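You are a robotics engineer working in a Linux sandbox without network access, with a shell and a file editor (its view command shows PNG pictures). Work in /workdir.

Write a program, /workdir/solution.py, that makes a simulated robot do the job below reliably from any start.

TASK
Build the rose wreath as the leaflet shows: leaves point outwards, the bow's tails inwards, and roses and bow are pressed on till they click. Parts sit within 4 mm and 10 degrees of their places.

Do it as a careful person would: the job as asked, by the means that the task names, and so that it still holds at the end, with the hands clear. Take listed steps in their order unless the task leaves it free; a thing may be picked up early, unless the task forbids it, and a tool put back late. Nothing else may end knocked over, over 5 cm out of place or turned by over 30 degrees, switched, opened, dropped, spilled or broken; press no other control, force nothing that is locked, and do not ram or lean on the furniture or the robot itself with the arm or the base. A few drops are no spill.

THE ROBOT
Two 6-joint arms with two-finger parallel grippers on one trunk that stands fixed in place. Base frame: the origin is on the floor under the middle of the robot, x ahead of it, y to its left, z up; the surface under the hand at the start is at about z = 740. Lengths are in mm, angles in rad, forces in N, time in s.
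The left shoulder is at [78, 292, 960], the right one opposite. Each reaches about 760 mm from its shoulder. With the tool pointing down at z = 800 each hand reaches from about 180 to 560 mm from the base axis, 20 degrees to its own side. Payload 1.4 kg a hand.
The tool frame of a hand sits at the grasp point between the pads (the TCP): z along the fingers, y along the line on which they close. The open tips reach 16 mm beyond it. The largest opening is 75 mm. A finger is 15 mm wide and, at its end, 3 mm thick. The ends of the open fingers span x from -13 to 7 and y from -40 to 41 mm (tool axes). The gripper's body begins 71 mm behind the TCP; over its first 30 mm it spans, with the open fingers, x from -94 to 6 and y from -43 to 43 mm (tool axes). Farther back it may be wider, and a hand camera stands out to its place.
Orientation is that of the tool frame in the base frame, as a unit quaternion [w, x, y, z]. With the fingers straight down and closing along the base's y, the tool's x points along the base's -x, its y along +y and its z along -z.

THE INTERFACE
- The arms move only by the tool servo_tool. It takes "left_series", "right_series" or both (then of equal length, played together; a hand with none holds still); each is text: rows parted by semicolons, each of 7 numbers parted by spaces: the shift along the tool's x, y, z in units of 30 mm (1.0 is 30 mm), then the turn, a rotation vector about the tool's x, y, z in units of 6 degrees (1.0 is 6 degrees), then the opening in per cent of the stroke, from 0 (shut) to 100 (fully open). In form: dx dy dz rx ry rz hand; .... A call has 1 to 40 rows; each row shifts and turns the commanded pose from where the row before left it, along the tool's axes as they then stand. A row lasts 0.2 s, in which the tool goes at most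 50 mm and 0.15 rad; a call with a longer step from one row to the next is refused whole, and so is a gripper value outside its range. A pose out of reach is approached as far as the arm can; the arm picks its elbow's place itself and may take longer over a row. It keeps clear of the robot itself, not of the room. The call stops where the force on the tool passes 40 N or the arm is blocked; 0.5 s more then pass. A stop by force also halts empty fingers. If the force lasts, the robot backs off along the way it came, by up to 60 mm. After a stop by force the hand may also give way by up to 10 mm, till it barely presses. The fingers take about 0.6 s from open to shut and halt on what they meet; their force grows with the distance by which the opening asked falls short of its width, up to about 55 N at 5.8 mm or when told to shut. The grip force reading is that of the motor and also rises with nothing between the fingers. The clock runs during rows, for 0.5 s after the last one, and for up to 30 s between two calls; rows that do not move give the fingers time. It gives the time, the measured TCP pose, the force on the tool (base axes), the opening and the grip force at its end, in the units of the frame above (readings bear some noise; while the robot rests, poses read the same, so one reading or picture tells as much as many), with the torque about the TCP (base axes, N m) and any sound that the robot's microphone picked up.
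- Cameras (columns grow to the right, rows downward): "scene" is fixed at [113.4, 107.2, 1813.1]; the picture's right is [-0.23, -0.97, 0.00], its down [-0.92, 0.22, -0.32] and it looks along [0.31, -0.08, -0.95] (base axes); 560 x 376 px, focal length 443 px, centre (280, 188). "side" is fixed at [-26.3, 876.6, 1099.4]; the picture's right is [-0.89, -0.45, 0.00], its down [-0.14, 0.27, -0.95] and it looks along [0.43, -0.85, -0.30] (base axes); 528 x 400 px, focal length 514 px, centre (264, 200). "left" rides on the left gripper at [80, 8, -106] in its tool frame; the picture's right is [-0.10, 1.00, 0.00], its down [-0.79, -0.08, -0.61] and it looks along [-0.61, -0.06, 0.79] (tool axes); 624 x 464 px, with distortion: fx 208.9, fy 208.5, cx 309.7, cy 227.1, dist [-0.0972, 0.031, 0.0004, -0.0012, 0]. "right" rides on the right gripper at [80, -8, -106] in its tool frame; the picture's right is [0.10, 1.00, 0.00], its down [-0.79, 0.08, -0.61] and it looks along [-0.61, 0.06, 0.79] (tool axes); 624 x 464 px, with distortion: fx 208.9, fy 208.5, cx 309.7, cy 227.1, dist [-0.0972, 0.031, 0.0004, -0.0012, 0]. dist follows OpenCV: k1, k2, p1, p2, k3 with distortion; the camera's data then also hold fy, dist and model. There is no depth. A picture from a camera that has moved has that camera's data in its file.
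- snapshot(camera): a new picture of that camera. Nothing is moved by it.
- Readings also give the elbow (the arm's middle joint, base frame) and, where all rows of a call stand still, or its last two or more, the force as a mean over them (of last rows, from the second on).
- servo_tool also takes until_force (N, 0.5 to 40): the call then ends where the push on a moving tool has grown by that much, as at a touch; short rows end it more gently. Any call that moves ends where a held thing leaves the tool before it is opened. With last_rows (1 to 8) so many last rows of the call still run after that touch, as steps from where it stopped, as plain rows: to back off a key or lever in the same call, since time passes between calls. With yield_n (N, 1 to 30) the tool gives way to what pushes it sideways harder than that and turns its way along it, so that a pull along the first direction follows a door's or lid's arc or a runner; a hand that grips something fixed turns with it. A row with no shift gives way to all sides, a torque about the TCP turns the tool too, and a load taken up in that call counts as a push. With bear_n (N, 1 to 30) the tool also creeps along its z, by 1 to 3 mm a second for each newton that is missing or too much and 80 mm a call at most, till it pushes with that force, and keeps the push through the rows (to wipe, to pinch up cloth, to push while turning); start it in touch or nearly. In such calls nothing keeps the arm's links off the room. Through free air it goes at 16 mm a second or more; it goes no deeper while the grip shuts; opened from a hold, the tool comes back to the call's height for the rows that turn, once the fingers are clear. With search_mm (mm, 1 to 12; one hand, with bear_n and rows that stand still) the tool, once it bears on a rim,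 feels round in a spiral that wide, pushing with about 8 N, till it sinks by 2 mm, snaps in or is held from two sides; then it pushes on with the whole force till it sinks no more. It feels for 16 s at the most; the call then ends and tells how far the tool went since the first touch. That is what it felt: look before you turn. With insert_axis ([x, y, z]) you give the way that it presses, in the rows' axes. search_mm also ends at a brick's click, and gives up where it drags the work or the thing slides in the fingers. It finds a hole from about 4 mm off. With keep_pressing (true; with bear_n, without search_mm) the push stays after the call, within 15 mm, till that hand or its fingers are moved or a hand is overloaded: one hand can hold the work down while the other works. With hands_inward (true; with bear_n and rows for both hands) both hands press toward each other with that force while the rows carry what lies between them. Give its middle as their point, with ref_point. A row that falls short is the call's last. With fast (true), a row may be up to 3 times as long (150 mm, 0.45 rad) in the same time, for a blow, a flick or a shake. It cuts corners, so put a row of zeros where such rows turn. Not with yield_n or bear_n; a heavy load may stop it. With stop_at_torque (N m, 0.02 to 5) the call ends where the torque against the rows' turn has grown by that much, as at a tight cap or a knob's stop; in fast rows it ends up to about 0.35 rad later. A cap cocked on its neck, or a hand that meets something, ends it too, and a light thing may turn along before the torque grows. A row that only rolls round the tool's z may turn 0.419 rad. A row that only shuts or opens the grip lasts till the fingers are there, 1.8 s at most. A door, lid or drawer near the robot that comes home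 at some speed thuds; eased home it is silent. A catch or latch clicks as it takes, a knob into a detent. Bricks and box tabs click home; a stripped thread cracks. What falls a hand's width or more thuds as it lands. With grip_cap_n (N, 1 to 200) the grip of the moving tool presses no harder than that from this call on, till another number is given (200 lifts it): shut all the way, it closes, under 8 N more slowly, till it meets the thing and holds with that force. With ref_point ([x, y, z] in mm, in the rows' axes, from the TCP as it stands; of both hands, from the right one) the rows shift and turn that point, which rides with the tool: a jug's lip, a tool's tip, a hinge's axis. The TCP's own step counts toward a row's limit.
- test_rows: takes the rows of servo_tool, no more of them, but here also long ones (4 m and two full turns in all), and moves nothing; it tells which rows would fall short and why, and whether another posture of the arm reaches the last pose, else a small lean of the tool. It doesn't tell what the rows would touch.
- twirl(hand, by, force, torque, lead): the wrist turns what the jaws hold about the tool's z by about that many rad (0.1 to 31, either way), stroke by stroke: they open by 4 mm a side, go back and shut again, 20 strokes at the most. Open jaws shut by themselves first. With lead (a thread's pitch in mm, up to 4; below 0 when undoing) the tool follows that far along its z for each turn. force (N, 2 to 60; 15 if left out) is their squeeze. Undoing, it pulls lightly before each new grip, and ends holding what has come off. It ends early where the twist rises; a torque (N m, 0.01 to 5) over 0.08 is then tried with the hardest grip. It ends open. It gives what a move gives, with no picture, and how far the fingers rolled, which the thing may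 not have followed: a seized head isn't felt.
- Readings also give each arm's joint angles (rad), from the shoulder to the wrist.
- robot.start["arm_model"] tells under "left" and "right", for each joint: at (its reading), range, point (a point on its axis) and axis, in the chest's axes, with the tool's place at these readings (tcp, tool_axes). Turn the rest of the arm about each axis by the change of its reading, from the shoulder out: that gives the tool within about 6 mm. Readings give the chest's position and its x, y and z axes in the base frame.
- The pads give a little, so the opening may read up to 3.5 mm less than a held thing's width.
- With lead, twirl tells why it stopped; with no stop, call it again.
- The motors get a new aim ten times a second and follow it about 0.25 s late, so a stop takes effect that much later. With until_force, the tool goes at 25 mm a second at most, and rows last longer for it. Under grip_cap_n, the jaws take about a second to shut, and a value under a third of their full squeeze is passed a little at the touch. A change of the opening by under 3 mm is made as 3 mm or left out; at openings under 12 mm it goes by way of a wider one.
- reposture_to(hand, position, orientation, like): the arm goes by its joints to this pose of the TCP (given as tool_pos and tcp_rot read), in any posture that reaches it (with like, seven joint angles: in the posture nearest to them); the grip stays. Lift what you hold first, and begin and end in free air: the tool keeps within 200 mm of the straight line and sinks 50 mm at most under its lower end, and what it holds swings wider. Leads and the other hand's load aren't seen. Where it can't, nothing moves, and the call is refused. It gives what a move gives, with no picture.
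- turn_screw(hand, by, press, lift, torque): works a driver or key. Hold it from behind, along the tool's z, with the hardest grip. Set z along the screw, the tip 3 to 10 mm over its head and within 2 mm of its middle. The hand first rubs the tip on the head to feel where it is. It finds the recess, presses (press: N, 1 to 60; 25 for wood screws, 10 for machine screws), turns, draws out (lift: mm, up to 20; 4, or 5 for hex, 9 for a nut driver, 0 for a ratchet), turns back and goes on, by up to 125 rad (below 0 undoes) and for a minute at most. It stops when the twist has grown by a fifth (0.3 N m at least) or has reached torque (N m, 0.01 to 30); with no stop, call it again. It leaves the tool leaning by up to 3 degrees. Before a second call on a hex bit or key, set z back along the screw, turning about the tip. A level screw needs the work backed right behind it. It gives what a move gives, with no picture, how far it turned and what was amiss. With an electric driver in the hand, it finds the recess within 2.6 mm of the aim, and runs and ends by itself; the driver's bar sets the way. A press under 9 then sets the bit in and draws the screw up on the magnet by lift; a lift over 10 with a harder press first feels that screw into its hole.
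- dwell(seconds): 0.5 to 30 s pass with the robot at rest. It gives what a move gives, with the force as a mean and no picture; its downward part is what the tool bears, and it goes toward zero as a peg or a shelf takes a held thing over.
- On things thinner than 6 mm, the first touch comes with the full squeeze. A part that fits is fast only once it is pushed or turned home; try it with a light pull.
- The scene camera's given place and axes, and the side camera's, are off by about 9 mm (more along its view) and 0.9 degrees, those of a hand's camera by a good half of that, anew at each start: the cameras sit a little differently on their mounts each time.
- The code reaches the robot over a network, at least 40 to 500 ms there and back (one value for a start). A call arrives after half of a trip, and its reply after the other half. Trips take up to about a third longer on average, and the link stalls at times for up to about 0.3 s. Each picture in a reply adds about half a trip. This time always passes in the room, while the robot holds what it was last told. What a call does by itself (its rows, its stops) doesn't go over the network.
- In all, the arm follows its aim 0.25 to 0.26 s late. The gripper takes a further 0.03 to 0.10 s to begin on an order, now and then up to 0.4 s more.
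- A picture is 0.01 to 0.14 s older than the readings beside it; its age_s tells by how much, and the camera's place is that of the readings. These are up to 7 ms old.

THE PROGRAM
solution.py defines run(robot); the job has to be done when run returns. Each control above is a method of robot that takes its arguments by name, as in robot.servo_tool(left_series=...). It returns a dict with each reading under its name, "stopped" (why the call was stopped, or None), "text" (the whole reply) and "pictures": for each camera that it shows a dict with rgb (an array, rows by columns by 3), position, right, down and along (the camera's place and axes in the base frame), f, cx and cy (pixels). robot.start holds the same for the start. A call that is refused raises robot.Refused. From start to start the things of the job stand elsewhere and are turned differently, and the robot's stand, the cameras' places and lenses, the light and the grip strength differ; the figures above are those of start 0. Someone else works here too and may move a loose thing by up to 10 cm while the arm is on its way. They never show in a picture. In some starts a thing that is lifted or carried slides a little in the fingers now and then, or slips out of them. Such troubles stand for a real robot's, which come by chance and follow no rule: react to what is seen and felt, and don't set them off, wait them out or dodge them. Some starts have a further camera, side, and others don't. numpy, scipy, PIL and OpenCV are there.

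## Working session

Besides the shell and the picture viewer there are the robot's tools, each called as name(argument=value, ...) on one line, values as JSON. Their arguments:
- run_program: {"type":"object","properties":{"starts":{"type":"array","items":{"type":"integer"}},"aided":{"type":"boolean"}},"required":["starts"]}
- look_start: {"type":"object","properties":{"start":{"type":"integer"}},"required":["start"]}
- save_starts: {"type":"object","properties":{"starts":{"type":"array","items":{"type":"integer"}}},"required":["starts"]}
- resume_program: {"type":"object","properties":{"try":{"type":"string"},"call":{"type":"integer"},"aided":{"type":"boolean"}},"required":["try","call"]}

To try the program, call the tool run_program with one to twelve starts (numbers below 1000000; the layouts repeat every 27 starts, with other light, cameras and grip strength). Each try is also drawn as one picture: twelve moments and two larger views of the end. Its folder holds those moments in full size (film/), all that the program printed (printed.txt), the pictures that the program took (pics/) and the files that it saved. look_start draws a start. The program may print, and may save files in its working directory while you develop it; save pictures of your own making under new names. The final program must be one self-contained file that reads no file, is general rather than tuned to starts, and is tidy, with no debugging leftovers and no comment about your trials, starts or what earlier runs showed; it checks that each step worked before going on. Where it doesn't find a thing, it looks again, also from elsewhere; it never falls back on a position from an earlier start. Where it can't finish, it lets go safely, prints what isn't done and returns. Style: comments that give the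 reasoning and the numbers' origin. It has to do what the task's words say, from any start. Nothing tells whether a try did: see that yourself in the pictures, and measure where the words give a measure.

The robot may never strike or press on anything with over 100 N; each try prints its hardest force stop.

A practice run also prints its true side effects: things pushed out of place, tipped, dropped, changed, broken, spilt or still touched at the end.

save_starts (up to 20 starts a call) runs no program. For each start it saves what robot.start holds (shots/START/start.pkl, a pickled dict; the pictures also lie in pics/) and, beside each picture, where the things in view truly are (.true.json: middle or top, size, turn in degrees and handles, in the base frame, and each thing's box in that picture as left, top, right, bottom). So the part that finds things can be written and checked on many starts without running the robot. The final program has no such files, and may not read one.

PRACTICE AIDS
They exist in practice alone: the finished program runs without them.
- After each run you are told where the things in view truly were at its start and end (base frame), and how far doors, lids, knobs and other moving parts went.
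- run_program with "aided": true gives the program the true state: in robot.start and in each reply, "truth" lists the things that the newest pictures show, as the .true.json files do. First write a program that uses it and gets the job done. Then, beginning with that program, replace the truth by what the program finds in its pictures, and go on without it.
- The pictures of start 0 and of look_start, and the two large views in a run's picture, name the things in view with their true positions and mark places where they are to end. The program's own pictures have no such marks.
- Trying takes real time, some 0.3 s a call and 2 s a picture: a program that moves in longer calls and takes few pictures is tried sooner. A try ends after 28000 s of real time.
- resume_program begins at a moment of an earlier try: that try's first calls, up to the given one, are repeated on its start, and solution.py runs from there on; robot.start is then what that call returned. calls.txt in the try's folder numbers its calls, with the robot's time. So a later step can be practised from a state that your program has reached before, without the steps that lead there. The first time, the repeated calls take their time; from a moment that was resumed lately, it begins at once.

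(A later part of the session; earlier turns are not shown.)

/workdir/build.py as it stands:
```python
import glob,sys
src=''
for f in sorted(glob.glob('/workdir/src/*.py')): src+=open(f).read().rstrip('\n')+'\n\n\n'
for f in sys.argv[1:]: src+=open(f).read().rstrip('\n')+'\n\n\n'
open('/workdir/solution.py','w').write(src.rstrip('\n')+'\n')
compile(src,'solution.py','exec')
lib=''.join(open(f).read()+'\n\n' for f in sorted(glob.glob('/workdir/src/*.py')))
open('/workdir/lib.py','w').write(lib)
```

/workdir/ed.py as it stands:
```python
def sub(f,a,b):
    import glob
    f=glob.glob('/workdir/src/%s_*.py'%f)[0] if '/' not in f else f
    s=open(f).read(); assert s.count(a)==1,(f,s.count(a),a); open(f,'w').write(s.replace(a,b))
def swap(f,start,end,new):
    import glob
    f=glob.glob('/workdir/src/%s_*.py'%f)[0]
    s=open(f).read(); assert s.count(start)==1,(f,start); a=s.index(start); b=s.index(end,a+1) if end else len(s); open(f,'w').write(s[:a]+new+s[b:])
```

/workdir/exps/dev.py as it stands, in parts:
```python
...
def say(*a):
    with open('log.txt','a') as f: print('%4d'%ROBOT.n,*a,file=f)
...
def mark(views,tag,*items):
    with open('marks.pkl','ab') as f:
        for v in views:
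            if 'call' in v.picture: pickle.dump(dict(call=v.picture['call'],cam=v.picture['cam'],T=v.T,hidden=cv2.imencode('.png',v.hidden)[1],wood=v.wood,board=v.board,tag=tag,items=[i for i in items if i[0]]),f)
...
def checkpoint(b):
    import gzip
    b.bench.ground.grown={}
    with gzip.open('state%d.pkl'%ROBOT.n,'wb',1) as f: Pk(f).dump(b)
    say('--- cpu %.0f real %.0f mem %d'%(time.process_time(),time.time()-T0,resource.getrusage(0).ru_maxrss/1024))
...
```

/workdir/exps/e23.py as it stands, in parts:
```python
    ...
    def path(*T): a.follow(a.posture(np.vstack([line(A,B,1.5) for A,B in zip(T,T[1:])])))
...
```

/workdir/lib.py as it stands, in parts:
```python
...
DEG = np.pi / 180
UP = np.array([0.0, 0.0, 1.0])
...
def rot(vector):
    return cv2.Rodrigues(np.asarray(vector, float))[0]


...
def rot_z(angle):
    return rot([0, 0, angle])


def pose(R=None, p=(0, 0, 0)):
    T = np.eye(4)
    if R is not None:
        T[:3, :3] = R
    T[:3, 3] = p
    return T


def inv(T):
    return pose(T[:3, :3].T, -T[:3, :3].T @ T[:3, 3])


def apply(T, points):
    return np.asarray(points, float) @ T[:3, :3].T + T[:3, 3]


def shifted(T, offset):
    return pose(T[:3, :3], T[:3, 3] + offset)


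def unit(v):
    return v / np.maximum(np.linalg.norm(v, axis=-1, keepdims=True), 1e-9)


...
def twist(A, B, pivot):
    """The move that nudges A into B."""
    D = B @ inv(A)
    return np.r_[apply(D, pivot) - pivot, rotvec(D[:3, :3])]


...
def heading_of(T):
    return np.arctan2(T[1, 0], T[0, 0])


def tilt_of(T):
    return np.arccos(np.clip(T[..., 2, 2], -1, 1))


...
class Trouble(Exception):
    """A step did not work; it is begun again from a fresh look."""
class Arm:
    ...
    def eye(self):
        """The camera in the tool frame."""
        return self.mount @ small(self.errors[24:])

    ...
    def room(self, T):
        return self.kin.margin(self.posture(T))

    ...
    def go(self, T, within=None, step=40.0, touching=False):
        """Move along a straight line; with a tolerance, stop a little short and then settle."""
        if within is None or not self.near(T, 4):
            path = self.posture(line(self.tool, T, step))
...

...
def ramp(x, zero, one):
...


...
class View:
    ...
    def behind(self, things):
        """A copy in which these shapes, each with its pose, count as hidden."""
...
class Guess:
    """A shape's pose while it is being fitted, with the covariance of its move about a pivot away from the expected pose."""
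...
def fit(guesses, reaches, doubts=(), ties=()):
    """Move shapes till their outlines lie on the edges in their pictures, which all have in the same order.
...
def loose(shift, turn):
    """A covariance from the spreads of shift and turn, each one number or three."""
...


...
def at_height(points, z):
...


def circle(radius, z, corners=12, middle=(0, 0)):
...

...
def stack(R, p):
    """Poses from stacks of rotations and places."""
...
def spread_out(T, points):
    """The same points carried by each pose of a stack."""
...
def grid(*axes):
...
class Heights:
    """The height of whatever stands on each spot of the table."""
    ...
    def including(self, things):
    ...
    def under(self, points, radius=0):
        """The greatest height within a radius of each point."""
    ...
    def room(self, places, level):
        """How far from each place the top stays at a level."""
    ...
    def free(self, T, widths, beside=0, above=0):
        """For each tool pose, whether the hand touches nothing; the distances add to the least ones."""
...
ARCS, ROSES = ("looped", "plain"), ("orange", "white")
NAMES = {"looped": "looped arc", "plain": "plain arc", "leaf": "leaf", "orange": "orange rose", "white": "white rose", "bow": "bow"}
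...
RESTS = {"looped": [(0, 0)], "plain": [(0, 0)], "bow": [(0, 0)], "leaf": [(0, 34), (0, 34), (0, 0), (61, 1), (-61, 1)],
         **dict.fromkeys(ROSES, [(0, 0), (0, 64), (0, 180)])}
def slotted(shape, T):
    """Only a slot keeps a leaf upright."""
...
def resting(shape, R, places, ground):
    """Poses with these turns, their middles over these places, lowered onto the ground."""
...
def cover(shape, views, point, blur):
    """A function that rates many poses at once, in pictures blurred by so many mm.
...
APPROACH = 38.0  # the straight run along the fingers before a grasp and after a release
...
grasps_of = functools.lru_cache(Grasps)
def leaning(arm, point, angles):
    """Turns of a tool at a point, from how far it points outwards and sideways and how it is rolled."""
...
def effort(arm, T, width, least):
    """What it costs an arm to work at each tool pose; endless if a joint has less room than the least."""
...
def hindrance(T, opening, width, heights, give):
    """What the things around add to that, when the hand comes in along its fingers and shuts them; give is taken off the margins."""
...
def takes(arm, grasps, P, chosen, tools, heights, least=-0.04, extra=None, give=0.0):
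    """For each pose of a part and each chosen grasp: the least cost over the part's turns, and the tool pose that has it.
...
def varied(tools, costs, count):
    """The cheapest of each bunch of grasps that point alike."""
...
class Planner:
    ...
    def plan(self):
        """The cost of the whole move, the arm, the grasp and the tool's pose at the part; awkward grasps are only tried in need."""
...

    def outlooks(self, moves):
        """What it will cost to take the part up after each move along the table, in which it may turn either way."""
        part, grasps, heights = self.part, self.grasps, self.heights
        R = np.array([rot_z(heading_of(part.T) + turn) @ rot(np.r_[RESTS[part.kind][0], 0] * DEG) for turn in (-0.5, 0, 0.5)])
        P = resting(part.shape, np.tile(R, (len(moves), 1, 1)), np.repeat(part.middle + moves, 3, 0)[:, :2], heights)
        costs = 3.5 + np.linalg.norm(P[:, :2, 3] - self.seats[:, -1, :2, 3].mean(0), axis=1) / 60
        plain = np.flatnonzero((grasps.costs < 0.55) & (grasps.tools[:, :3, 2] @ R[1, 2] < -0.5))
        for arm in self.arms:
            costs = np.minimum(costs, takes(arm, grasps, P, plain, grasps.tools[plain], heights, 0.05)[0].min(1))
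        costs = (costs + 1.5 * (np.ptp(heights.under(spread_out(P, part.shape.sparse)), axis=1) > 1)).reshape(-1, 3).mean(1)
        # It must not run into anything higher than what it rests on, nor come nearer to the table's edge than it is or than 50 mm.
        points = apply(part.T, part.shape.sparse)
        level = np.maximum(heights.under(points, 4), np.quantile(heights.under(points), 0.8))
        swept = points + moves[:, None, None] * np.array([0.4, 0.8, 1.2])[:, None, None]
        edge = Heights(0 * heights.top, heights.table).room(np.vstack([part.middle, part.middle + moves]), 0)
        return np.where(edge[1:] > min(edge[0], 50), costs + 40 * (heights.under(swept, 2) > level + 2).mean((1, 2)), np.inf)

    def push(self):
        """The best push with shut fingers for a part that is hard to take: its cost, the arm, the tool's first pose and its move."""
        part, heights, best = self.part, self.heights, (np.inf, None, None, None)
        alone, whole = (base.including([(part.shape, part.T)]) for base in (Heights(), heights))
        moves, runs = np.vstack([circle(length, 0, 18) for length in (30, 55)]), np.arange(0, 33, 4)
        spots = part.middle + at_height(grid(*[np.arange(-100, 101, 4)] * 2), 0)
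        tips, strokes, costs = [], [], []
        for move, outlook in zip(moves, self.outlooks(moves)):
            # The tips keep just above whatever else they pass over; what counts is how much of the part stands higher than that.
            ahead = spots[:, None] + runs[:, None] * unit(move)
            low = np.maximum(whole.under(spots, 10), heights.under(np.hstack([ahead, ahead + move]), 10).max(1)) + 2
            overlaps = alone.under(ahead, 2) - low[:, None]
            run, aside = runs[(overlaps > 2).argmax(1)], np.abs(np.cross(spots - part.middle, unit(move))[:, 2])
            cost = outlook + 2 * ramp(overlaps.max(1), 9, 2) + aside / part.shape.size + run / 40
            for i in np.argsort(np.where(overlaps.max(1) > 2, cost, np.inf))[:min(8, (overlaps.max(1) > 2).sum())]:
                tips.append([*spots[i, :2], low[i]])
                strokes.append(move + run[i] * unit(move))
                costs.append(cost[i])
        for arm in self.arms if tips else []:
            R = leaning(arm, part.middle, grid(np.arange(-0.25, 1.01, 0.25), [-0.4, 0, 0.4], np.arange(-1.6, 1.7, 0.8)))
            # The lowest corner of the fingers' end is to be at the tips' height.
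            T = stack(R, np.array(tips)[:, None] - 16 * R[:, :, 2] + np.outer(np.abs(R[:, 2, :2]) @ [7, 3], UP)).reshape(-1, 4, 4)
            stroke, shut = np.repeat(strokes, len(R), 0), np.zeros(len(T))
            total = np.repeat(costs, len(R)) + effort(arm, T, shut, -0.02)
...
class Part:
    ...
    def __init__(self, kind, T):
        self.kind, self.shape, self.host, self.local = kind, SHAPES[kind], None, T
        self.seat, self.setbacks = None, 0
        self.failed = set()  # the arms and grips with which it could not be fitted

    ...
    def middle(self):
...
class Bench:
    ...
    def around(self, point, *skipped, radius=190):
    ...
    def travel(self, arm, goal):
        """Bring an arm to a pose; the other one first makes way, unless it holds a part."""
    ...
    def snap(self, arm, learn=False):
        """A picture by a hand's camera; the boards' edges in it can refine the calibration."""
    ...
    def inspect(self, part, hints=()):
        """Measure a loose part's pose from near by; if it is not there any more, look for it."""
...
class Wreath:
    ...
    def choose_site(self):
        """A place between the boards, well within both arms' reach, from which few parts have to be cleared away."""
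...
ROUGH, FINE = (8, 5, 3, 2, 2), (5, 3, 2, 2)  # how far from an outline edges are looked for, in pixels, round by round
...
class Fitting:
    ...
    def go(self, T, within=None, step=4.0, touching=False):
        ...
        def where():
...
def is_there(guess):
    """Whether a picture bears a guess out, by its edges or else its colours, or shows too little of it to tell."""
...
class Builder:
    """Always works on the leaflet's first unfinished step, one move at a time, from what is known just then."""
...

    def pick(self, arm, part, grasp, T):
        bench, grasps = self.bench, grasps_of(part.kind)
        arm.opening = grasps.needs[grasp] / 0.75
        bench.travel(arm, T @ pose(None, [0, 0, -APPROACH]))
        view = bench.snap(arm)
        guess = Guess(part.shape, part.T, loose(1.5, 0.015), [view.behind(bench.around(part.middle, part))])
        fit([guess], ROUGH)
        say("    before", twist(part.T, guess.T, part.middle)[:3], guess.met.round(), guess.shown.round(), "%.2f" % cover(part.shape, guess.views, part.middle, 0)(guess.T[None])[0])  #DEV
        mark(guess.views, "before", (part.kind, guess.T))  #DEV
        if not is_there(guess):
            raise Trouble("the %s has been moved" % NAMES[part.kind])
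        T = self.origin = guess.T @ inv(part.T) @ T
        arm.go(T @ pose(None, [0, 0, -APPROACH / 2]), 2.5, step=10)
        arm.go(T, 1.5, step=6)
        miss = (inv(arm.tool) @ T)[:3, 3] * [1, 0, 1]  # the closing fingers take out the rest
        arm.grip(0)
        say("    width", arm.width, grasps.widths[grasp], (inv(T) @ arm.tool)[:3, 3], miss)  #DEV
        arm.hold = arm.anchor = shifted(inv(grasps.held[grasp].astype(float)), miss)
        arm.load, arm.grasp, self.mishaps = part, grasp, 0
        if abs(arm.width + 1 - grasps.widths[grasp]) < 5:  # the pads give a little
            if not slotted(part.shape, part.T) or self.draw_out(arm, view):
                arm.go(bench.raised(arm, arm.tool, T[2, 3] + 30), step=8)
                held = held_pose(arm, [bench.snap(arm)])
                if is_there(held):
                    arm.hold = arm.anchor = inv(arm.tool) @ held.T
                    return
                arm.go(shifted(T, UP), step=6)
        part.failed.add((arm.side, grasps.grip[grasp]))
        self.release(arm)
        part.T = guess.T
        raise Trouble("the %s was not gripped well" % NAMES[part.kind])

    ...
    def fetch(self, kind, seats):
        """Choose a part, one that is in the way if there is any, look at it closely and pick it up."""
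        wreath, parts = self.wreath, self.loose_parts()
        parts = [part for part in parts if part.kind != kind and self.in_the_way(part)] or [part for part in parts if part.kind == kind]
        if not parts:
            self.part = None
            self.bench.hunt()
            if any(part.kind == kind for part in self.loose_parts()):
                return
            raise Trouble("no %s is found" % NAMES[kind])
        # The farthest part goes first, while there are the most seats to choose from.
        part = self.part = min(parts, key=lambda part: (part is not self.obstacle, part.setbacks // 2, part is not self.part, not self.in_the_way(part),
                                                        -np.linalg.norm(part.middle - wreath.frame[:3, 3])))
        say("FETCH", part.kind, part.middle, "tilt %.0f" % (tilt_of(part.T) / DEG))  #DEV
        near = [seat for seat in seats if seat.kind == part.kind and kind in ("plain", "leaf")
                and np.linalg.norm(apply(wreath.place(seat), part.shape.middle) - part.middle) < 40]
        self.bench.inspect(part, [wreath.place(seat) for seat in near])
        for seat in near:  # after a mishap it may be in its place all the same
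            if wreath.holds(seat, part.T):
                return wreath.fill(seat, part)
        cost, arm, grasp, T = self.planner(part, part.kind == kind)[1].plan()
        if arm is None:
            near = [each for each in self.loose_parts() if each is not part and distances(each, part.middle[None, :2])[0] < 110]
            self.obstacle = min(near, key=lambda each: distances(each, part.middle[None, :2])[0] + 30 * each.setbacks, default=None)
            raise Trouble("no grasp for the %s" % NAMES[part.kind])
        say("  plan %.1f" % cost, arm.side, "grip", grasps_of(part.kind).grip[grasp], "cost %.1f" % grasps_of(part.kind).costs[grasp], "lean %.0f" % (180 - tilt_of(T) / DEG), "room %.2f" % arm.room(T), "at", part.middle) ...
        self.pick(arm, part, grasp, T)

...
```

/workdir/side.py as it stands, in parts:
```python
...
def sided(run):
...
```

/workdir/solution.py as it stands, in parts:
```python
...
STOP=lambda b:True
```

```bash
cd /workdir && export OMP_NUM_THREADS=1 && cat > tmp/e.py <<'EOF'
from ed import *
swap('g','    def outlooks(self, moves):',None,'''    def outlooks(self, moves):
        """What it will cost to take the part up after each move along the table, in which it may turn and stay behind."""
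        part, grasps, heights = self.part, self.grasps, self.heights
        R = np.array([rot_z(heading_of(part.T) + turn) @ rot(np.r_[RESTS[part.kind][0], 0] * DEG) for turn in (-0.5, 0, 0.5)])
        ends = part.middle + moves[:, None] * np.array([[0.65], [1], [0.65]])
        P = resting(part.shape, np.tile(R, (len(moves), 1, 1)), ends.reshape(-1, 3)[:, :2], heights)
        costs = 3.5 + np.linalg.norm(P[:, :2, 3] - self.seats[:, -1, :2, 3].mean(0), axis=1) / 60
        plain = np.flatnonzero((grasps.costs < 0.55) & (grasps.tools[:, :3, 2] @ R[1, 2] < -0.5))
        plain = plain[varied(grasps.tools[plain], grasps.costs[plain], 40)] if part.kind in ARCS else plain
        for arm in self.arms:
            costs = np.minimum(costs, takes(arm, grasps, P, plain, grasps.tools[plain], heights, 0.05)[0].min(1))
        costs = (costs + 1.5 * (np.ptp(heights.under(spread_out(P, part.shape.sparse)), axis=1) > 1)).reshape(-1, 3).mean(1)
        # It must not run into anything higher than what it rests on, nor come nearer to the table's edge than it is or than 50 mm.
        points = apply(part.T, part.shape.sparse)
        level = np.maximum(heights.under(points, 4), np.quantile(heights.under(points), 0.8))
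        swept = points + moves[:, None, None] * np.array([0.4, 0.8, 1.2])[:, None, None]
        edge = Heights(0 * heights.top, heights.table).room(np.vstack([part.middle, part.middle + moves]), 0)
        return np.where(edge[1:] > min(edge[0], 50), costs + 40 * (heights.under(swept, 2) > level + 2).mean((1, 2)), np.inf)

    def strokes(self, whole):
        """Ways to push the part: where the fingertips start, their move, and the cost."""
        part, heights = self.part, self.heights
        alone, runs = Heights().including([(part.shape, part.T)]), np.arange(0, 33, 4)
        moves = np.vstack([circle(length, 0, 18) for length in (32, 55)])
        spots = part.middle + at_height(grid(*[np.arange(-100, 101, 5)] * 2), 0)
        for move, outlook in zip(moves, self.outlooks(moves)):
            # The tips keep just above whatever else they pass over; what counts is how much of the part stands higher than that.
            ahead = spots[:, None] + runs[:, None] * unit(move)
            low = np.maximum(whole.under(spots, 10), heights.under(np.hstack([ahead, ahead + move]), 10).max(1)) + 2
            overlaps = alone.under(ahead, 2) - low[:, None]
            run, aside = runs[(overlaps > 2).argmax(1)], np.abs(np.cross(spots - part.middle, unit(move))[:, 2])
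            costs = np.where(overlaps.max(1) > 2, outlook + 2 * ramp(overlaps.max(1), 9, 2) + aside / part.shape.size + run / 40, np.inf)
            for i in np.argsort(costs)[:min(24, np.isfinite(costs).sum())]:
                yield *spots[i, :2], low[i], *(move + run[i] * unit(move)), costs[i]

    def push(self):
        """The best push with shut fingers, for a part that is hard to take: its cost, the arm, the tool's first pose and its move."""
        whole, best = self.heights.including([(self.part.shape, self.part.T)]), (np.inf, None, None, None)
        strokes = np.reshape(list(self.strokes(whole)), (-1, 7))
        for arm in self.arms:
            R = leaning(arm, self.part.middle, grid(np.linspace(-0.2, 1.03, 8), [-0.4, 0, 0.4], np.arange(-1.6, 1.7, 0.8)))
            # The lowest corner of the fingers' end is to be at the tips' height.
            T = stack(R, strokes[:, None, :3] - 16 * R[:, :, 2] + np.outer(np.abs(R[:, 2, :2]) @ [7, 3], UP)).reshape(-1, 4, 4)
            moves, costs = np.repeat(strokes[:, 3:6], len(R), 0), np.repeat(strokes[:, 6], len(R)) + effort(arm, T, 0, -0.02)
            for some in np.array_split(np.argsort(costs), len(costs) // 500 + 1):
                if not len(some) or costs[some[0]] >= best[0]:
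                    break
                totals = costs[some] + hindrance(T[some], np.zeros(len(some)), np.zeros(len(some)), whole, 0)
                for share in (0.35, 0.7, 1):
                    later = stack(np.eye(3), share * moves[some]) @ T[some]
                    totals[~self.heights.free(later, 0) | (arm.room(later) < -0.02)] = np.inf
                if totals.min() < best[0]:
                    best = totals.min(), arm, T[some[totals.argmin()]], moves[some[totals.argmin()]]
        return best
''')
swap('k','    def pick(self, arm, part, grasp, T):','        miss = (inv','''    def approach(self, arm, part, T):
        """Bring the tool to a pose at a part.  A last picture on the way in corrects both poses; gives it and the tool's."""
        bench = self.bench
        bench.travel(arm, T @ pose(None, [0, 0, -APPROACH]))
        view = bench.snap(arm)
        guess = Guess(part.shape, part.T, loose(1.5, 0.015), [view.behind(bench.around(part.middle, part))])
        fit([guess], ROUGH)
        say("    before", twist(part.T, guess.T, part.middle)[:3], guess.met.round(), guess.shown.round(), "%.2f" % cover(part.shape, guess.views, part.middle, 0)(guess.T[None])[0])  #DEV
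        mark(guess.views, "before", (part.kind, guess.T))  #DEV
        if not is_there(guess):
            raise Trouble("the %s has been moved" % NAMES[part.kind])
        T, part.T = guess.T @ inv(part.T) @ T, guess.T
        arm.go(T @ pose(None, [0, 0, -APPROACH / 2]), 2.5, step=10)
        arm.go(T, 1.5, step=6)
        return view, T

    def push(self, arm, part, T, move):
        arm.opening = 0
        part.pushes += 1
        _, T = self.approach(arm, part, T)
        arm.go(shifted(T, move), step=3, touching=True)
        part.T = shifted(part.T, move - 15 * unit(move))
        arm.go(arm.tool @ pose(None, [0, 0, -APPROACH]), step=8)

    def pick(self, arm, part, grasp, T):
        bench, grasps = self.bench, grasps_of(part.kind)
        arm.opening = grasps.needs[grasp] / 0.75
        view, T = self.approach(arm, part, T)
        self.origin, lay = T, part.T
''')
sub('k','        part.T = guess.T\n        raise Trouble("the %s was not','        part.T = lay\n        raise Trouble("the %s was not')
sub('h','self.seat, self.setbacks = None, 0','self.seat, self.setbacks, self.pushes = None, 0, 0')
sub('k','''        cost, arm, grasp, T = self.planner(part, part.kind == kind)[1].plan()
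        if arm is None:
''','''        planner = self.planner(part, part.kind == kind)[1]
        cost, arm, grasp, T = planner.plan()
        # A leaf easily slips from an awkward grasp, so it is rather pushed to where it can be taken well.
        awkward = arm is None or grasps_of(part.kind).costs[grasp] >= (2 if part.kind == "leaf" else 4)
        if awkward and not slotted(part.shape, part.T) and part.pushes < (2 if arm else 3 + part.setbacks):
            outlook, *push = planner.push()
            say("  push %.1f" % outlook, "instead of %.1f" % cost, *([push[0].side, apply(push[1], [0, 0, 16]), push[2], push[1][:3, 2]] if push[0] else []))  #DEV
            if outlook < (7 if arm else np.inf):
                return self.push(part, *push)
        if arm is None:
''')
sub('k','def push(self, arm, part, T, move):','def push(self, part, arm, T, move):')
EOF
python3 -c "import sys; sys.path.insert(0,'.'); exec(open('tmp/e.py').read())" && cat > exps/x.py <<'EOF'
def build(self):
    self.wreath.choose_site(); checkpoint(self)
    for part in list(self.bench.parts):
        if part.kind not in ('leaf','plain','looped') or slotted(part.shape,part.T): continue
        for _ in range(4):
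            try:
                planner=self.planner(part,True)[1]; cost,arm,grasp,T=planner.plan()
                if _==0 and arm and grasps_of(part.kind).costs[grasp]<2: break
                self.bench.inspect(part); planner=self.planner(part,True)[1]; cost,arm,grasp,T=planner.plan()
                say('PART',part.kind,part.middle,'tilt %.0f yaw %.0f'%(tilt_of(part.T)/DEG,heading_of(part.T)/DEG),'plan %.1f'%cost,arm and grasps_of(part.kind).costs[grasp])
                if _==3 or arm and grasps_of(part.kind).costs[grasp]<2: break
                outlook,*push=planner.push()
                say("  push %.1f" % outlook, *([push[0].side, apply(push[1], [0, 0, 16]), push[2], push[1][:3, 2]] if push[0] else []))
                if not push[0]: break
                self.push(part,*push)
            except Trouble as t:
                say('SETBACK',t)
                if part not in self.bench.parts: part=self.bench.parts[-1]
Builder.build=build; STOP=lambda b:True
EOF
python3 build.py exps/dev.py exps/x.py && python3 pushes.py 049_start4,654,365 049_start4,734,-132 049_start7,637,-190 049_start6,671,-28 049_start6,492,-25 049_start10,215,-173 049_start10,223,-261 049_start2,536,-80
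```

```text
049_start4,654,365 plan inf (0.1s) push 8.0 (0.5s) left [614.95 415.29 774.28] [ 48.26 -40.5    0.  ] [ 0.48  0.05 -0.88] room 0.34
049_start4,734,-132 plan inf (0.1s) push 8.5 (0.5s) right [ 739.8  -172.51  746.44] [-11.63  65.98   0.  ] [ 0.58  0.55 -0.6 ] room 0.20
049_start7,637,-190 plan inf (0.1s) push 7.9 (0.3s) right [ 632.97 -155.05  747.16] [ 13.02 -73.86   0.  ] [ 0.32  0.06 -0.95] room 0.19
049_start6,671,-28 plan 16.7 (0.3s) push 4.9 (0.6s) right [711.31 -23.68 746.66] [-71.   0.   0.] [ 0.79 -0.07 -0.6 ] room 0.14
049_start6,492,-25 plan 9.4 (0.2s) push 1.0 (0.6s) right [532.27 -35.27 745.73] [-66.72  24.28   0.  ] [ 0.27  0.17 -0.95] room 0.28
049_start10,215,-173 plan 16.4 (0.6s) push 2.4 (0.5s) right [ 209.9  -198.19  757.54] [ 7.64 43.33  0.  ] [-0.26  0.29 -0.92] room 0.57
049_start10,223,-261 plan 13.2 (0.9s) push 2.8 (0.5s) right [ 223.24 -221.69  757.4 ] [ 12.33 -69.92   0.  ] [-0.19 -0.05 -0.98] room 0.69
049_start2,536,-80 plan 11.4 (0.7s) push 1.4 (0.6s) right [541.41 -90.61 756.48] [-35.5   61.49   0.  ] [ 0.14  0.06 -0.99] room 0.27
```

```bash
cd /workdir && export OMP_NUM_THREADS=1 && cat > t_.py <<'EOF'
from side import *
b,_=sided('049_start4')
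for xy,arm in (([654,365],b.bench.arms[0]),([734,-132],b.bench.arms[1])):
    p=min(b.bench.parts,key=lambda p:np.linalg.norm(p.middle[:2]-xy))
    pl=b.planner(p,True)[1]; moves=np.vstack([circle(length, 0, 18) for length in (32, 55)]); print(pl.outlooks(moves).reshape(2,-1).round(1))
    whole=b.bench.heights(); S=np.array(list(pl.strokes(whole))); S=S[np.argsort(S[:,6])][:150:15]
    R = leaning(arm, p.middle, grid(np.linspace(-0.2, 1.03, 8), [-0.4, 0, 0.4], np.arange(-1.6, 1.7, 0.8)))
    for s in S:
        T = stack(R, s[:3] - 16 * R[:, :, 2] + np.outer(np.abs(R[:, 2, :2]) @ [7, 3], UP)); e=np.isfinite(effort(arm,T,0,-.02)); z=np.zeros(len(T))
        print(s.round(1),e.sum(),(e&whole.free(T,0)).sum(),(e&np.isfinite(hindrance(T,z,z,whole,0))).sum(),(e&np.isfinite(hindrance(T,z,z,whole,0))&pl.heights.free(stack(np.eye(3),s[3:6])@T,0)).sum())
EOF
python3 t_.py
```

```text
[[ 9.7  9.9 10.  10.  10.5 10.5 10.4 10.3 10.2 10.   9.9  9.8  9.7  9.7  9.8  9.8 10.   9.6]
 [ 7.3  7.5  7.6 10.3 10.3 10.8 10.7 10.5 10.3 11.3 11.1  9.1  9.5  9.4  9.5  9.7  7.2  7.1]]
[629.9 370.3 756.   63.  -22.9   0.    7.5] 60 43 43 42
[624.9 365.3 756.   75.    0.    0.    7.8] 63 52 52 52
[624.9 365.3 756.   70.5 -25.7   0.    7.9] 63 52 52 50
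[624.9 355.3 756.   70.5  25.7   0.    8. ] 63 52 52 51
[624.9 350.3 756.   70.5  25.7   0.    8.1] 64 52 52 52
[629.9 350.3 756.   71.    0.    0.    8.1] 60 47 47 47
[594.9 425.3 756.   66.6 -55.9   0.    8.2] 68 59 59 55
[629.9 335.3 756.   63.   22.9   0.    8.3] 62 50 50 50
[684.9 400.3 756.  -54.4 -45.6   0.    9.7] 40 20 20 20
[644.9 445.3 756.   12.3 -69.9   0.   10. ] 52 23 23 21
[[10.9 10.8  9.1  7.7  7.6  7.5  7.4  7.4  7.4  7.5  7.6  7.8  7.9  8.   8.1  8.2  9.4 11. ]
 [25.2 22.7 16.5  9.2  7.5  7.3  8.2  7.1  7.2  5.6  7.5  7.8  8.   8.2  8.4 10.  17.  23. ]]
[ 774.8 -132.5  744.3  -67.     0.     0.     5.9] 2 0 0 0
[ 769.8 -142.5  746.   -79.     0.     0.     7.6] 4 1 1 0
[ 764.8 -147.5  746.7  -54.4   45.6    0.     7.9] 8 4 4 3
[ 749.8 -162.5  745.6  -24.    41.6    0.     8. ] 10 5 5 5
[ 724.8 -167.5  742.    12.3   69.9    0.     8.1] 20 10 10 10
[ 769.8 -117.5  742.   -70.5  -25.7    0.     8.1] 2 0 0 0
[ 759.8 -167.5  742.   -57.5   48.2    0.     8.2] 9 5 4 4
[ 759.8 -162.5  742.   -39.8   33.4    0.     8.2] 9 5 4 4
[ 764.8 -147.5  746.7  -70.5   25.7    0.     8.3] 8 4 4 3
[ 749.8 -107.5  742.   -24.   -41.6    0.     8.3] 9 0 0 0
```

```bash
cd /workdir && export OMP_NUM_THREADS=1 && cat > tmp/e.py <<'EOF'
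from ed import *
sub('g','''        costs = 3.5 + np.linalg.norm(P[:, :2, 3] - self.seats[:, -1, :2, 3].mean(0), axis=1) / 60
''','''        # Where no plain grasp will do, it is the better the less the arm has to stretch.
        costs = 3 + np.maximum(np.min([np.linalg.norm(ends.reshape(-1, 3)[:, :2] - arm.kin.foot, axis=1) for arm in self.arms], 0) - 450, 0) / 20
        uneven = np.ptp(heights.under(spread_out(P, part.shape.sparse)), axis=1) > 1
''')
sub('g','''heights, 0.05)[0].min(1))
        costs = (costs + 1.5 * (np.ptp(heights.under(spread_out(P, part.shape.sparse)), axis=1) > 1)).reshape(-1, 3).mean(1)
''','''heights, 0.05)[0].min(1) + 1.5 * uneven)
        costs = costs.reshape(-1, 3).mean(1)
''')
sub('k','if outlook < (7 if arm else np.inf)','if outlook < (8 if arm else np.inf)')
EOF
python3 -c "import sys; sys.path.insert(0,'.'); exec(open('tmp/e.py').read())" && python3 build.py exps/dev.py exps/x.py && python3 pushes.py 049_start4,654,365 049_start4,734,-132 049_start7,637,-190 049_start6,671,-28
```

```text
049_start4,654,365 plan inf (0.1s) push 9.4 (0.5s) left [684.95 355.29 761.49] [-70.48  25.65   0.  ] [ 0.48  0.05 -0.88] room 0.22
049_start4,734,-132 plan inf (0.1s) push 13.5 (0.4s) right [ 759.8  -147.51  752.2 ] [-79.   0.   0.] [ 0.58  0.55 -0.6 ] room 0.05
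049_start7,637,-190 plan inf (0.1s) push 8.8 (0.3s) right [ 632.97 -155.05  747.16] [  9.03 -51.21   0.  ] [ 0.32  0.06 -0.95] room 0.19
049_start6,671,-28 plan 16.7 (0.2s) push 6.9 (0.4s) right [711.31 -23.68 746.66] [-71.   0.   0.] [ 0.79 -0.07 -0.6 ] room 0.14
```

run_program(starts=[2,4,6,7,10,21], aided=true)

```text
start 2: the program ran to its end; ended at 223 s after 96 calls; force stops 0; side effects: none; picture: runs/050_start2/film.png
truly, at the start (base frame, mm): looped wreath arc middle [635.0, 62.0, 751.0], turned -83.0 degrees; plain wreath arc middle [619.0, 278.0, 761.0], turned 165.0 degrees; plain wreath arc middle [511.0, 369.0, 765.0], turned -107.0 degrees; plain wreath arc middle [446.0, 389.0, 765.0], turned -107.0 degrees; leaf sprig middle [531.0, -84.0, 750.0], turned -19.0 degrees; leaf sprig middle [527.0, -210.0, 759.0], turned 0.0 degrees; leaf sprig middle [627.0, -289.0, 749.0], turned 174.0 degrees; leaf sprig middle [419.0, 24.0, 742.0], turned 21.0 degrees; leaf sprig middle [370.0, -422.0, 742.0], turned -47.0 degrees; wreath rose middle [345.0, 38.0, 756.0], turned 169.0 degrees; wreath rose middle [487.0, -389.0, 756.0], turned -154.0 degrees; wreath rose middle [417.0, -232.0, 770.0], turned 45.0 degrees; wreath rose middle [438.0, -57.0, 756.0], turned 116.0 degrees; wreath rose middle [594.0, -141.0, 770.0], turned -160.0 degrees; wreath rose middle [587.0, -360.0, 756.0], turned 18.0 degrees; satin bow middle [325.0, 399.0, 756.0], turned -9.0 degrees
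truly, at the end (base frame, mm): looped wreath arc middle [635.0, 62.0, 751.0], turned -83.0 degrees; plain wreath arc middle [619.0, 278.0, 761.0], turned 165.0 degrees; plain wreath arc middle [511.0, 369.0, 765.0], turned -107.0 degrees; plain wreath arc middle [446.0, 389.0, 765.0], turned -107.0 degrees; leaf sprig middle [517.0, -54.0, 755.0], turned 23.0 degrees; leaf sprig middle [527.0, -210.0, 759.0], turned 0.0 degrees; leaf sprig middle [627.0, -289.0, 749.0], turned 174.0 degrees; leaf sprig middle [419.0, 24.0, 742.0], turned 21.0 degrees; wreath rose middle [345.0, 38.0, 756.0], turned 169.0 degrees; wreath rose middle [487.0, -389.0, 756.0], turned -154.0 degrees; wreath rose middle [417.0, -232.0, 770.0], turned 45.0 degrees; wreath rose middle [438.0, -57.0, 756.0], turned 116.0 degrees; wreath rose middle [594.0, -141.0, 770.0], turned -160.0 degrees; wreath rose middle [587.0, -360.0, 756.0], turned 18.0 degrees; satin bow middle [325.0, 399.0, 756.0], turned -9.0 degrees; rose board middle [480.0, -210.0, 747.0], turned -90.0 degrees

start 4: the program ran to its end; ended at 392 s after 141 calls; force stops 0; side effects: none; picture: runs/050_start4/film.png
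truly, at the start (base frame, mm): looped wreath arc middle [667.0, 16.0, 751.0], turned -39.0 degrees; plain wreath arc middle [656.0, 368.0, 763.0], turned -77.0 degrees; plain wreath arc middle [559.0, 295.0, 765.0], turned -82.0 degrees; plain wreath arc middle [492.0, 286.0, 765.0], turned -82.0 degrees; leaf sprig middle [488.0, 47.0, 742.0], turned -40.0 degrees; leaf sprig middle [577.0, -310.0, 759.0], turned 0.0 degrees; leaf sprig middle [738.0, -128.0, 742.0], turned -42.0 degrees; leaf sprig middle [520.0, -491.0, 742.0], turned 99.0 degrees; leaf sprig middle [601.0, -123.0, 742.0], turned 117.0 degrees; wreath rose middle [723.0, -438.0, 756.0], turned -149.0 degrees; wreath rose middle [379.0, -382.0, 756.0], turned 110.0 degrees; wreath rose middle [502.0, -310.0, 770.0], turned -90.0 degrees; wreath rose middle [497.0, -221.0, 770.0], turned -116.0 degrees; wreath rose middle [486.0, -111.0, 756.0], turned -132.0 degrees; wreath rose middle [359.0, -187.0, 756.0], turned 6.0 degrees; satin bow middle [529.0, 152.0, 759.0], turned -61.0 degrees
truly, at the end (base frame, mm): looped wreath arc middle [667.0, 16.0, 751.0], turned -39.0 degrees; plain wreath arc middle [646.0, 369.0, 765.0], turned -75.0 degrees; plain wreath arc middle [559.0, 295.0, 765.0], turned -82.0 degrees; plain wreath arc middle [492.0, 286.0, 765.0], turned -82.0 degrees; leaf sprig middle [488.0, 47.0, 742.0], turned -40.0 degrees; leaf sprig middle [577.0, -310.0, 759.0], turned 0.0 degrees; leaf sprig middle [687.0, -141.0, 755.0], turned -83.0 degrees; leaf sprig middle [520.0, -491.0, 742.0], turned 99.0 degrees; leaf sprig middle [601.0, -123.0, 742.0], turned 117.0 degrees; wreath rose middle [723.0, -438.0, 756.0], turned -149.0 degrees; wreath rose middle [379.0,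 -382.0, 756.0], turned 110.0 degrees; wreath rose middle [502.0, -310.0, 770.0], turned -90.0 degrees; wreath rose middle [497.0, -221.0, 770.0], turned -116.0 degrees; wreath rose middle [486.0, -111.0, 756.0], turned -132.0 degrees; wreath rose middle [359.0, -187.0, 756.0], turned 6.0 degrees; satin bow middle [529.0, 152.0, 759.0], turned -61.0 degrees

start 6: the program ran to its end; ended at 303 s after 112 calls; force stops 0; side effects: none; picture: runs/050_start6/film.png
truly, at the start (base frame, mm): looped wreath arc middle [634.0, 131.0, 751.0], turned -122.0 degrees; plain wreath arc middle [374.0, 241.0, 751.0], turned -6.0 degrees; plain wreath arc middle [512.0, 431.0, 765.0], turned -106.0 degrees; plain wreath arc middle [446.0, 450.0, 765.0], turned -106.0 degrees; leaf sprig middle [492.0, -19.0, 742.0], turned 13.0 degrees; leaf sprig middle [527.0, -160.0, 759.0], turned 0.0 degrees; leaf sprig middle [347.0, -5.0, 742.0], turned 40.0 degrees; leaf sprig middle [672.0, -19.0, 742.0], turned 39.0 degrees; leaf sprig middle [408.0, -364.0, 742.0], turned -106.0 degrees; wreath rose middle [329.0, 111.0, 756.0], turned -63.0 degrees; wreath rose middle [455.0, -230.0, 770.0], turned -26.0 degrees; wreath rose middle [452.0, -160.0, 770.0], turned -90.0 degrees; wreath rose middle [317.0, -149.0, 756.0], turned -137.0 degrees; wreath rose middle [521.0, -243.0, 770.0], turned 177.0 degrees; wreath rose middle [482.0, 44.0, 756.0], turned 27.0 degrees; satin bow middle [345.0, 529.0, 756.0], turned 70.0 degrees
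truly, at the end (base frame, mm): looped wreath arc middle [634.0, 131.0, 751.0], turned -122.0 degrees; plain wreath arc middle [374.0, 241.0, 751.0], turned -6.0 degrees; plain wreath arc middle [512.0, 431.0, 765.0], turned -106.0 degrees; plain wreath arc middle [446.0, 450.0, 765.0], turned -106.0 degrees; leaf sprig middle [426.0, 17.0, 742.0], turned -7.0 degrees; leaf sprig middle [527.0, -160.0, 759.0], turned 0.0 degrees; leaf sprig middle [347.0, -5.0, 742.0], turned 40.0 degrees; leaf sprig middle [636.0, -14.0, 742.0], turned 28.0 degrees; wreath rose middle [329.0, 111.0, 756.0], turned -63.0 degrees; wreath rose middle [455.0, -230.0, 770.0], turned -26.0 degrees; wreath rose middle [452.0, -160.0, 770.0], turned -90.0 degrees; wreath rose middle [317.0, -149.0, 756.0], turned -137.0 degrees; wreath rose middle [521.0, -243.0, 770.0], turned 177.0 degrees; wreath rose middle [482.0, 44.0, 756.0], turned 27.0 degrees; satin bow middle [345.0, 529.0, 756.0], turned 70.0 degrees; rose board middle [480.0, -160.0, 747.0], turned -90.0 degrees

start 7: the program ran to its end; ended at 304 s after 139 calls; force stops 0; side effects: none; picture: runs/050_start7/film.png
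truly, at the start (base frame, mm): looped wreath arc middle [593.0, 39.0, 751.0], turned -86.0 degrees; plain wreath arc middle [649.0, 253.0, 762.0], turned 59.0 degrees; plain wreath arc middle [536.0, 359.0, 765.0], turned -91.0 degrees; plain wreath arc middle [468.0, 360.0, 765.0], turned -91.0 degrees; leaf sprig middle [366.0, -46.0, 742.0], turned 6.0 degrees; leaf sprig middle [529.0, -219.0, 759.0], turned 2.0 degrees; leaf sprig middle [311.0, -328.0, 742.0], turned -80.0 degrees; leaf sprig middle [631.0, -110.0, 742.0], turned -38.0 degrees; leaf sprig middle [626.0, -188.0, 742.0], turned -63.0 degrees; wreath rose middle [496.0, 2.0, 756.0], turned -16.0 degrees; wreath rose middle [591.0, -346.0, 760.0], turned -8.0 degrees; wreath rose middle [454.0, -221.0, 770.0], turned -88.0 degrees; wreath rose middle [320.0, -188.0, 756.0], turned -122.0 degrees; wreath rose middle [435.0, -390.0, 756.0], turned -103.0 degrees; wreath rose middle [418.0, 45.0, 756.0], turned -109.0 degrees; satin bow middle [323.0, 120.0, 754.0], turned 1.0 degrees
truly, at the end (base frame, mm): looped wreath arc middle [593.0, 39.0, 751.0], turned -86.0 degrees; plain wreath arc middle [649.0, 253.0, 762.0], turned 59.0 degrees; plain wreath arc middle [536.0, 359.0, 765.0], turned -91.0 degrees; plain wreath arc middle [468.0, 360.0, 765.0], turned -91.0 degrees; leaf sprig middle [366.0, -46.0, 742.0], turned 6.0 degrees; leaf sprig middle [529.0, -219.0, 759.0], turned 2.0 degrees; leaf sprig middle [311.0, -328.0, 742.0], turned -80.0 degrees; leaf sprig middle [664.0, -205.0, 742.0], turned -36.0 degrees; leaf sprig middle [631.0, -262.0, 742.0], turned -82.0 degrees; wreath rose middle [496.0, 2.0, 756.0], turned -16.0 degrees; wreath rose middle [591.0, -346.0, 760.0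], turned -8.0 degrees; wreath rose middle [454.0, -221.0, 770.0], turned -88.0 degrees; wreath rose middle [320.0, -188.0, 756.0], turned -122.0 degrees; wreath rose middle [435.0, -390.0, 756.0], turned -103.0 degrees; wreath rose middle [418.0, 45.0, 756.0], turned -109.0 degrees; satin bow middle [323.0, 120.0, 754.0], turned 1.0 degrees

start 10: the program ran to its end; ended at 432 s after 184 calls; force stops 0; side effects: none; picture: runs/050_start10/film.png
truly, at the start (base frame, mm): looped wreath arc middle [533.0, 77.0, 751.0], turned -139.0 degrees; plain wreath arc middle [465.0, 343.0, 765.0], turned -87.0 degrees; plain wreath arc middle [397.0, 339.0, 765.0], turned -87.0 degrees; plain wreath arc middle [329.0, 336.0, 765.0], turned -87.0 degrees; leaf sprig middle [354.0, -381.0, 742.0], turned 138.0 degrees; leaf sprig middle [427.0, -210.0, 759.0], turned 0.0 degrees; leaf sprig middle [218.0, -169.0, 750.0], turned -8.0 degrees; leaf sprig middle [578.0, -121.0, 742.0], turned -54.0 degrees; leaf sprig middle [227.0, -258.0, 750.0], turned 64.0 degrees; wreath rose middle [273.0, -25.0, 756.0], turned 63.0 degrees; wreath rose middle [204.0, -85.0, 756.0], turned -3.0 degrees; wreath rose middle [329.0, -216.0, 770.0], turned 93.0 degrees; wreath rose middle [572.0, -275.0, 756.0], turned 48.0 degrees; wreath rose middle [381.0, -71.0, 756.0], turned 129.0 degrees; wreath rose middle [483.0, -63.0, 756.0], turned 46.0 degrees; satin bow middle [535.0, 220.0, 754.0], turned 140.0 degrees
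truly, at the end (base frame, mm): looped wreath arc middle [533.0, 77.0, 751.0], turned -139.0 degrees; plain wreath arc middle [465.0, 343.0, 765.0], turned -87.0 degrees; plain wreath arc middle [397.0, 339.0, 765.0], turned -87.0 degrees; plain wreath arc middle [329.0, 336.0, 765.0], turned -87.0 degrees; leaf sprig middle [354.0, -381.0, 742.0], turned 138.0 degrees; leaf sprig middle [427.0, -210.0, 759.0], turned 0.0 degrees; leaf sprig middle [225.0, -138.0, 742.0], turned -86.0 degrees; leaf sprig middle [559.0, -101.0, 742.0], turned -39.0 degrees; leaf sprig middle [228.0, -238.0, 751.0], turned 90.0 degrees; wreath rose middle [273.0, -25.0, 756.0], turned 63.0 degrees; wreath rose middle [204.0, -85.0, 756.0], turned -3.0 degrees; wreath rose middle [329.0, -216.0, 770.0], turned 93.0 degrees; wreath rose middle [572.0, -275.0, 756.0], turned 48.0 degrees; wreath rose middle [381.0, -71.0, 756.0], turned 129.0 degrees; wreath rose middle [483.0, -63.0, 756.0], turned 46.0 degrees; satin bow middle [535.0, 220.0, 754.0], turned 140.0 degrees

start 21: the program ran to its end; ended at 233 s after 94 calls; force stops 0; side effects: none; picture: runs/050_start21/film.png
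truly, at the start (base frame, mm): looped wreath arc middle [588.0, 218.0, 751.0], turned 136.0 degrees; plain wreath arc middle [633.0, 443.0, 760.0], turned 46.0 degrees; plain wreath arc middle [495.0, 484.0, 765.0], turned -81.0 degrees; plain wreath arc middle [428.0, 473.0, 765.0], turned -81.0 degrees; leaf sprig middle [386.0, 68.0, 742.0], turned -34.0 degrees; leaf sprig middle [527.0, -110.0, 759.0], turned 0.0 degrees; leaf sprig middle [549.0, -246.0, 750.0], turned 29.0 degrees; leaf sprig middle [570.0, 79.0, 742.0], turned -131.0 degrees; leaf sprig middle [499.0, -307.0, 742.0], turned 136.0 degrees; wreath rose middle [621.0, -290.0, 756.0], turned 99.0 degrees; wreath rose middle [358.0, -293.0, 756.0], turned -26.0 degrees; wreath rose middle [452.0, -110.0, 770.0], turned -90.0 degrees; wreath rose middle [462.0, 88.0, 756.0], turned -89.0 degrees; wreath rose middle [655.0, 71.0, 756.0], turned -115.0 degrees; wreath rose middle [302.0, -138.0, 756.0], turned 125.0 degrees; satin bow middle [398.0, 323.0, 754.0], turned 56.0 degrees
truly, at the end (base frame, mm): looped wreath arc middle [588.0, 218.0, 751.0], turned 136.0 degrees; plain wreath arc middle [633.0, 443.0, 760.0], turned 46.0 degrees; plain wreath arc middle [495.0, 484.0, 765.0], turned -81.0 degrees; plain wreath arc middle [428.0, 473.0, 765.0], turned -81.0 degrees; leaf sprig middle [386.0, 68.0, 742.0], turned -34.0 degrees; leaf sprig middle [527.0, -110.0, 759.0], turned 0.0 degrees; leaf sprig middle [534.0, -269.0, 755.0], turned -58.0 degrees; leaf sprig middle [570.0, 79.0, 742.0], turned -131.0 degrees; leaf sprig middle [499.0, -307.0, 742.0], turned 136.0 degrees; wreath rose middle [621.0, -290.0, 756.0], turned 99.0 degrees; wreath rose middle [358.0, -293.0, 756.0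], turned -26.0 degrees; wreath rose middle [452.0, -110.0, 770.0], turned -90.0 degrees; wreath rose middle [462.0, 88.0, 756.0], turned -89.0 degrees; wreath rose middle [655.0, 71.0, 756.0], turned -115.0 degrees; wreath rose middle [302.0, -138.0, 756.0], turned 125.0 degrees; satin bow middle [398.0, 323.0, 754.0], turned 56.0 degrees
```

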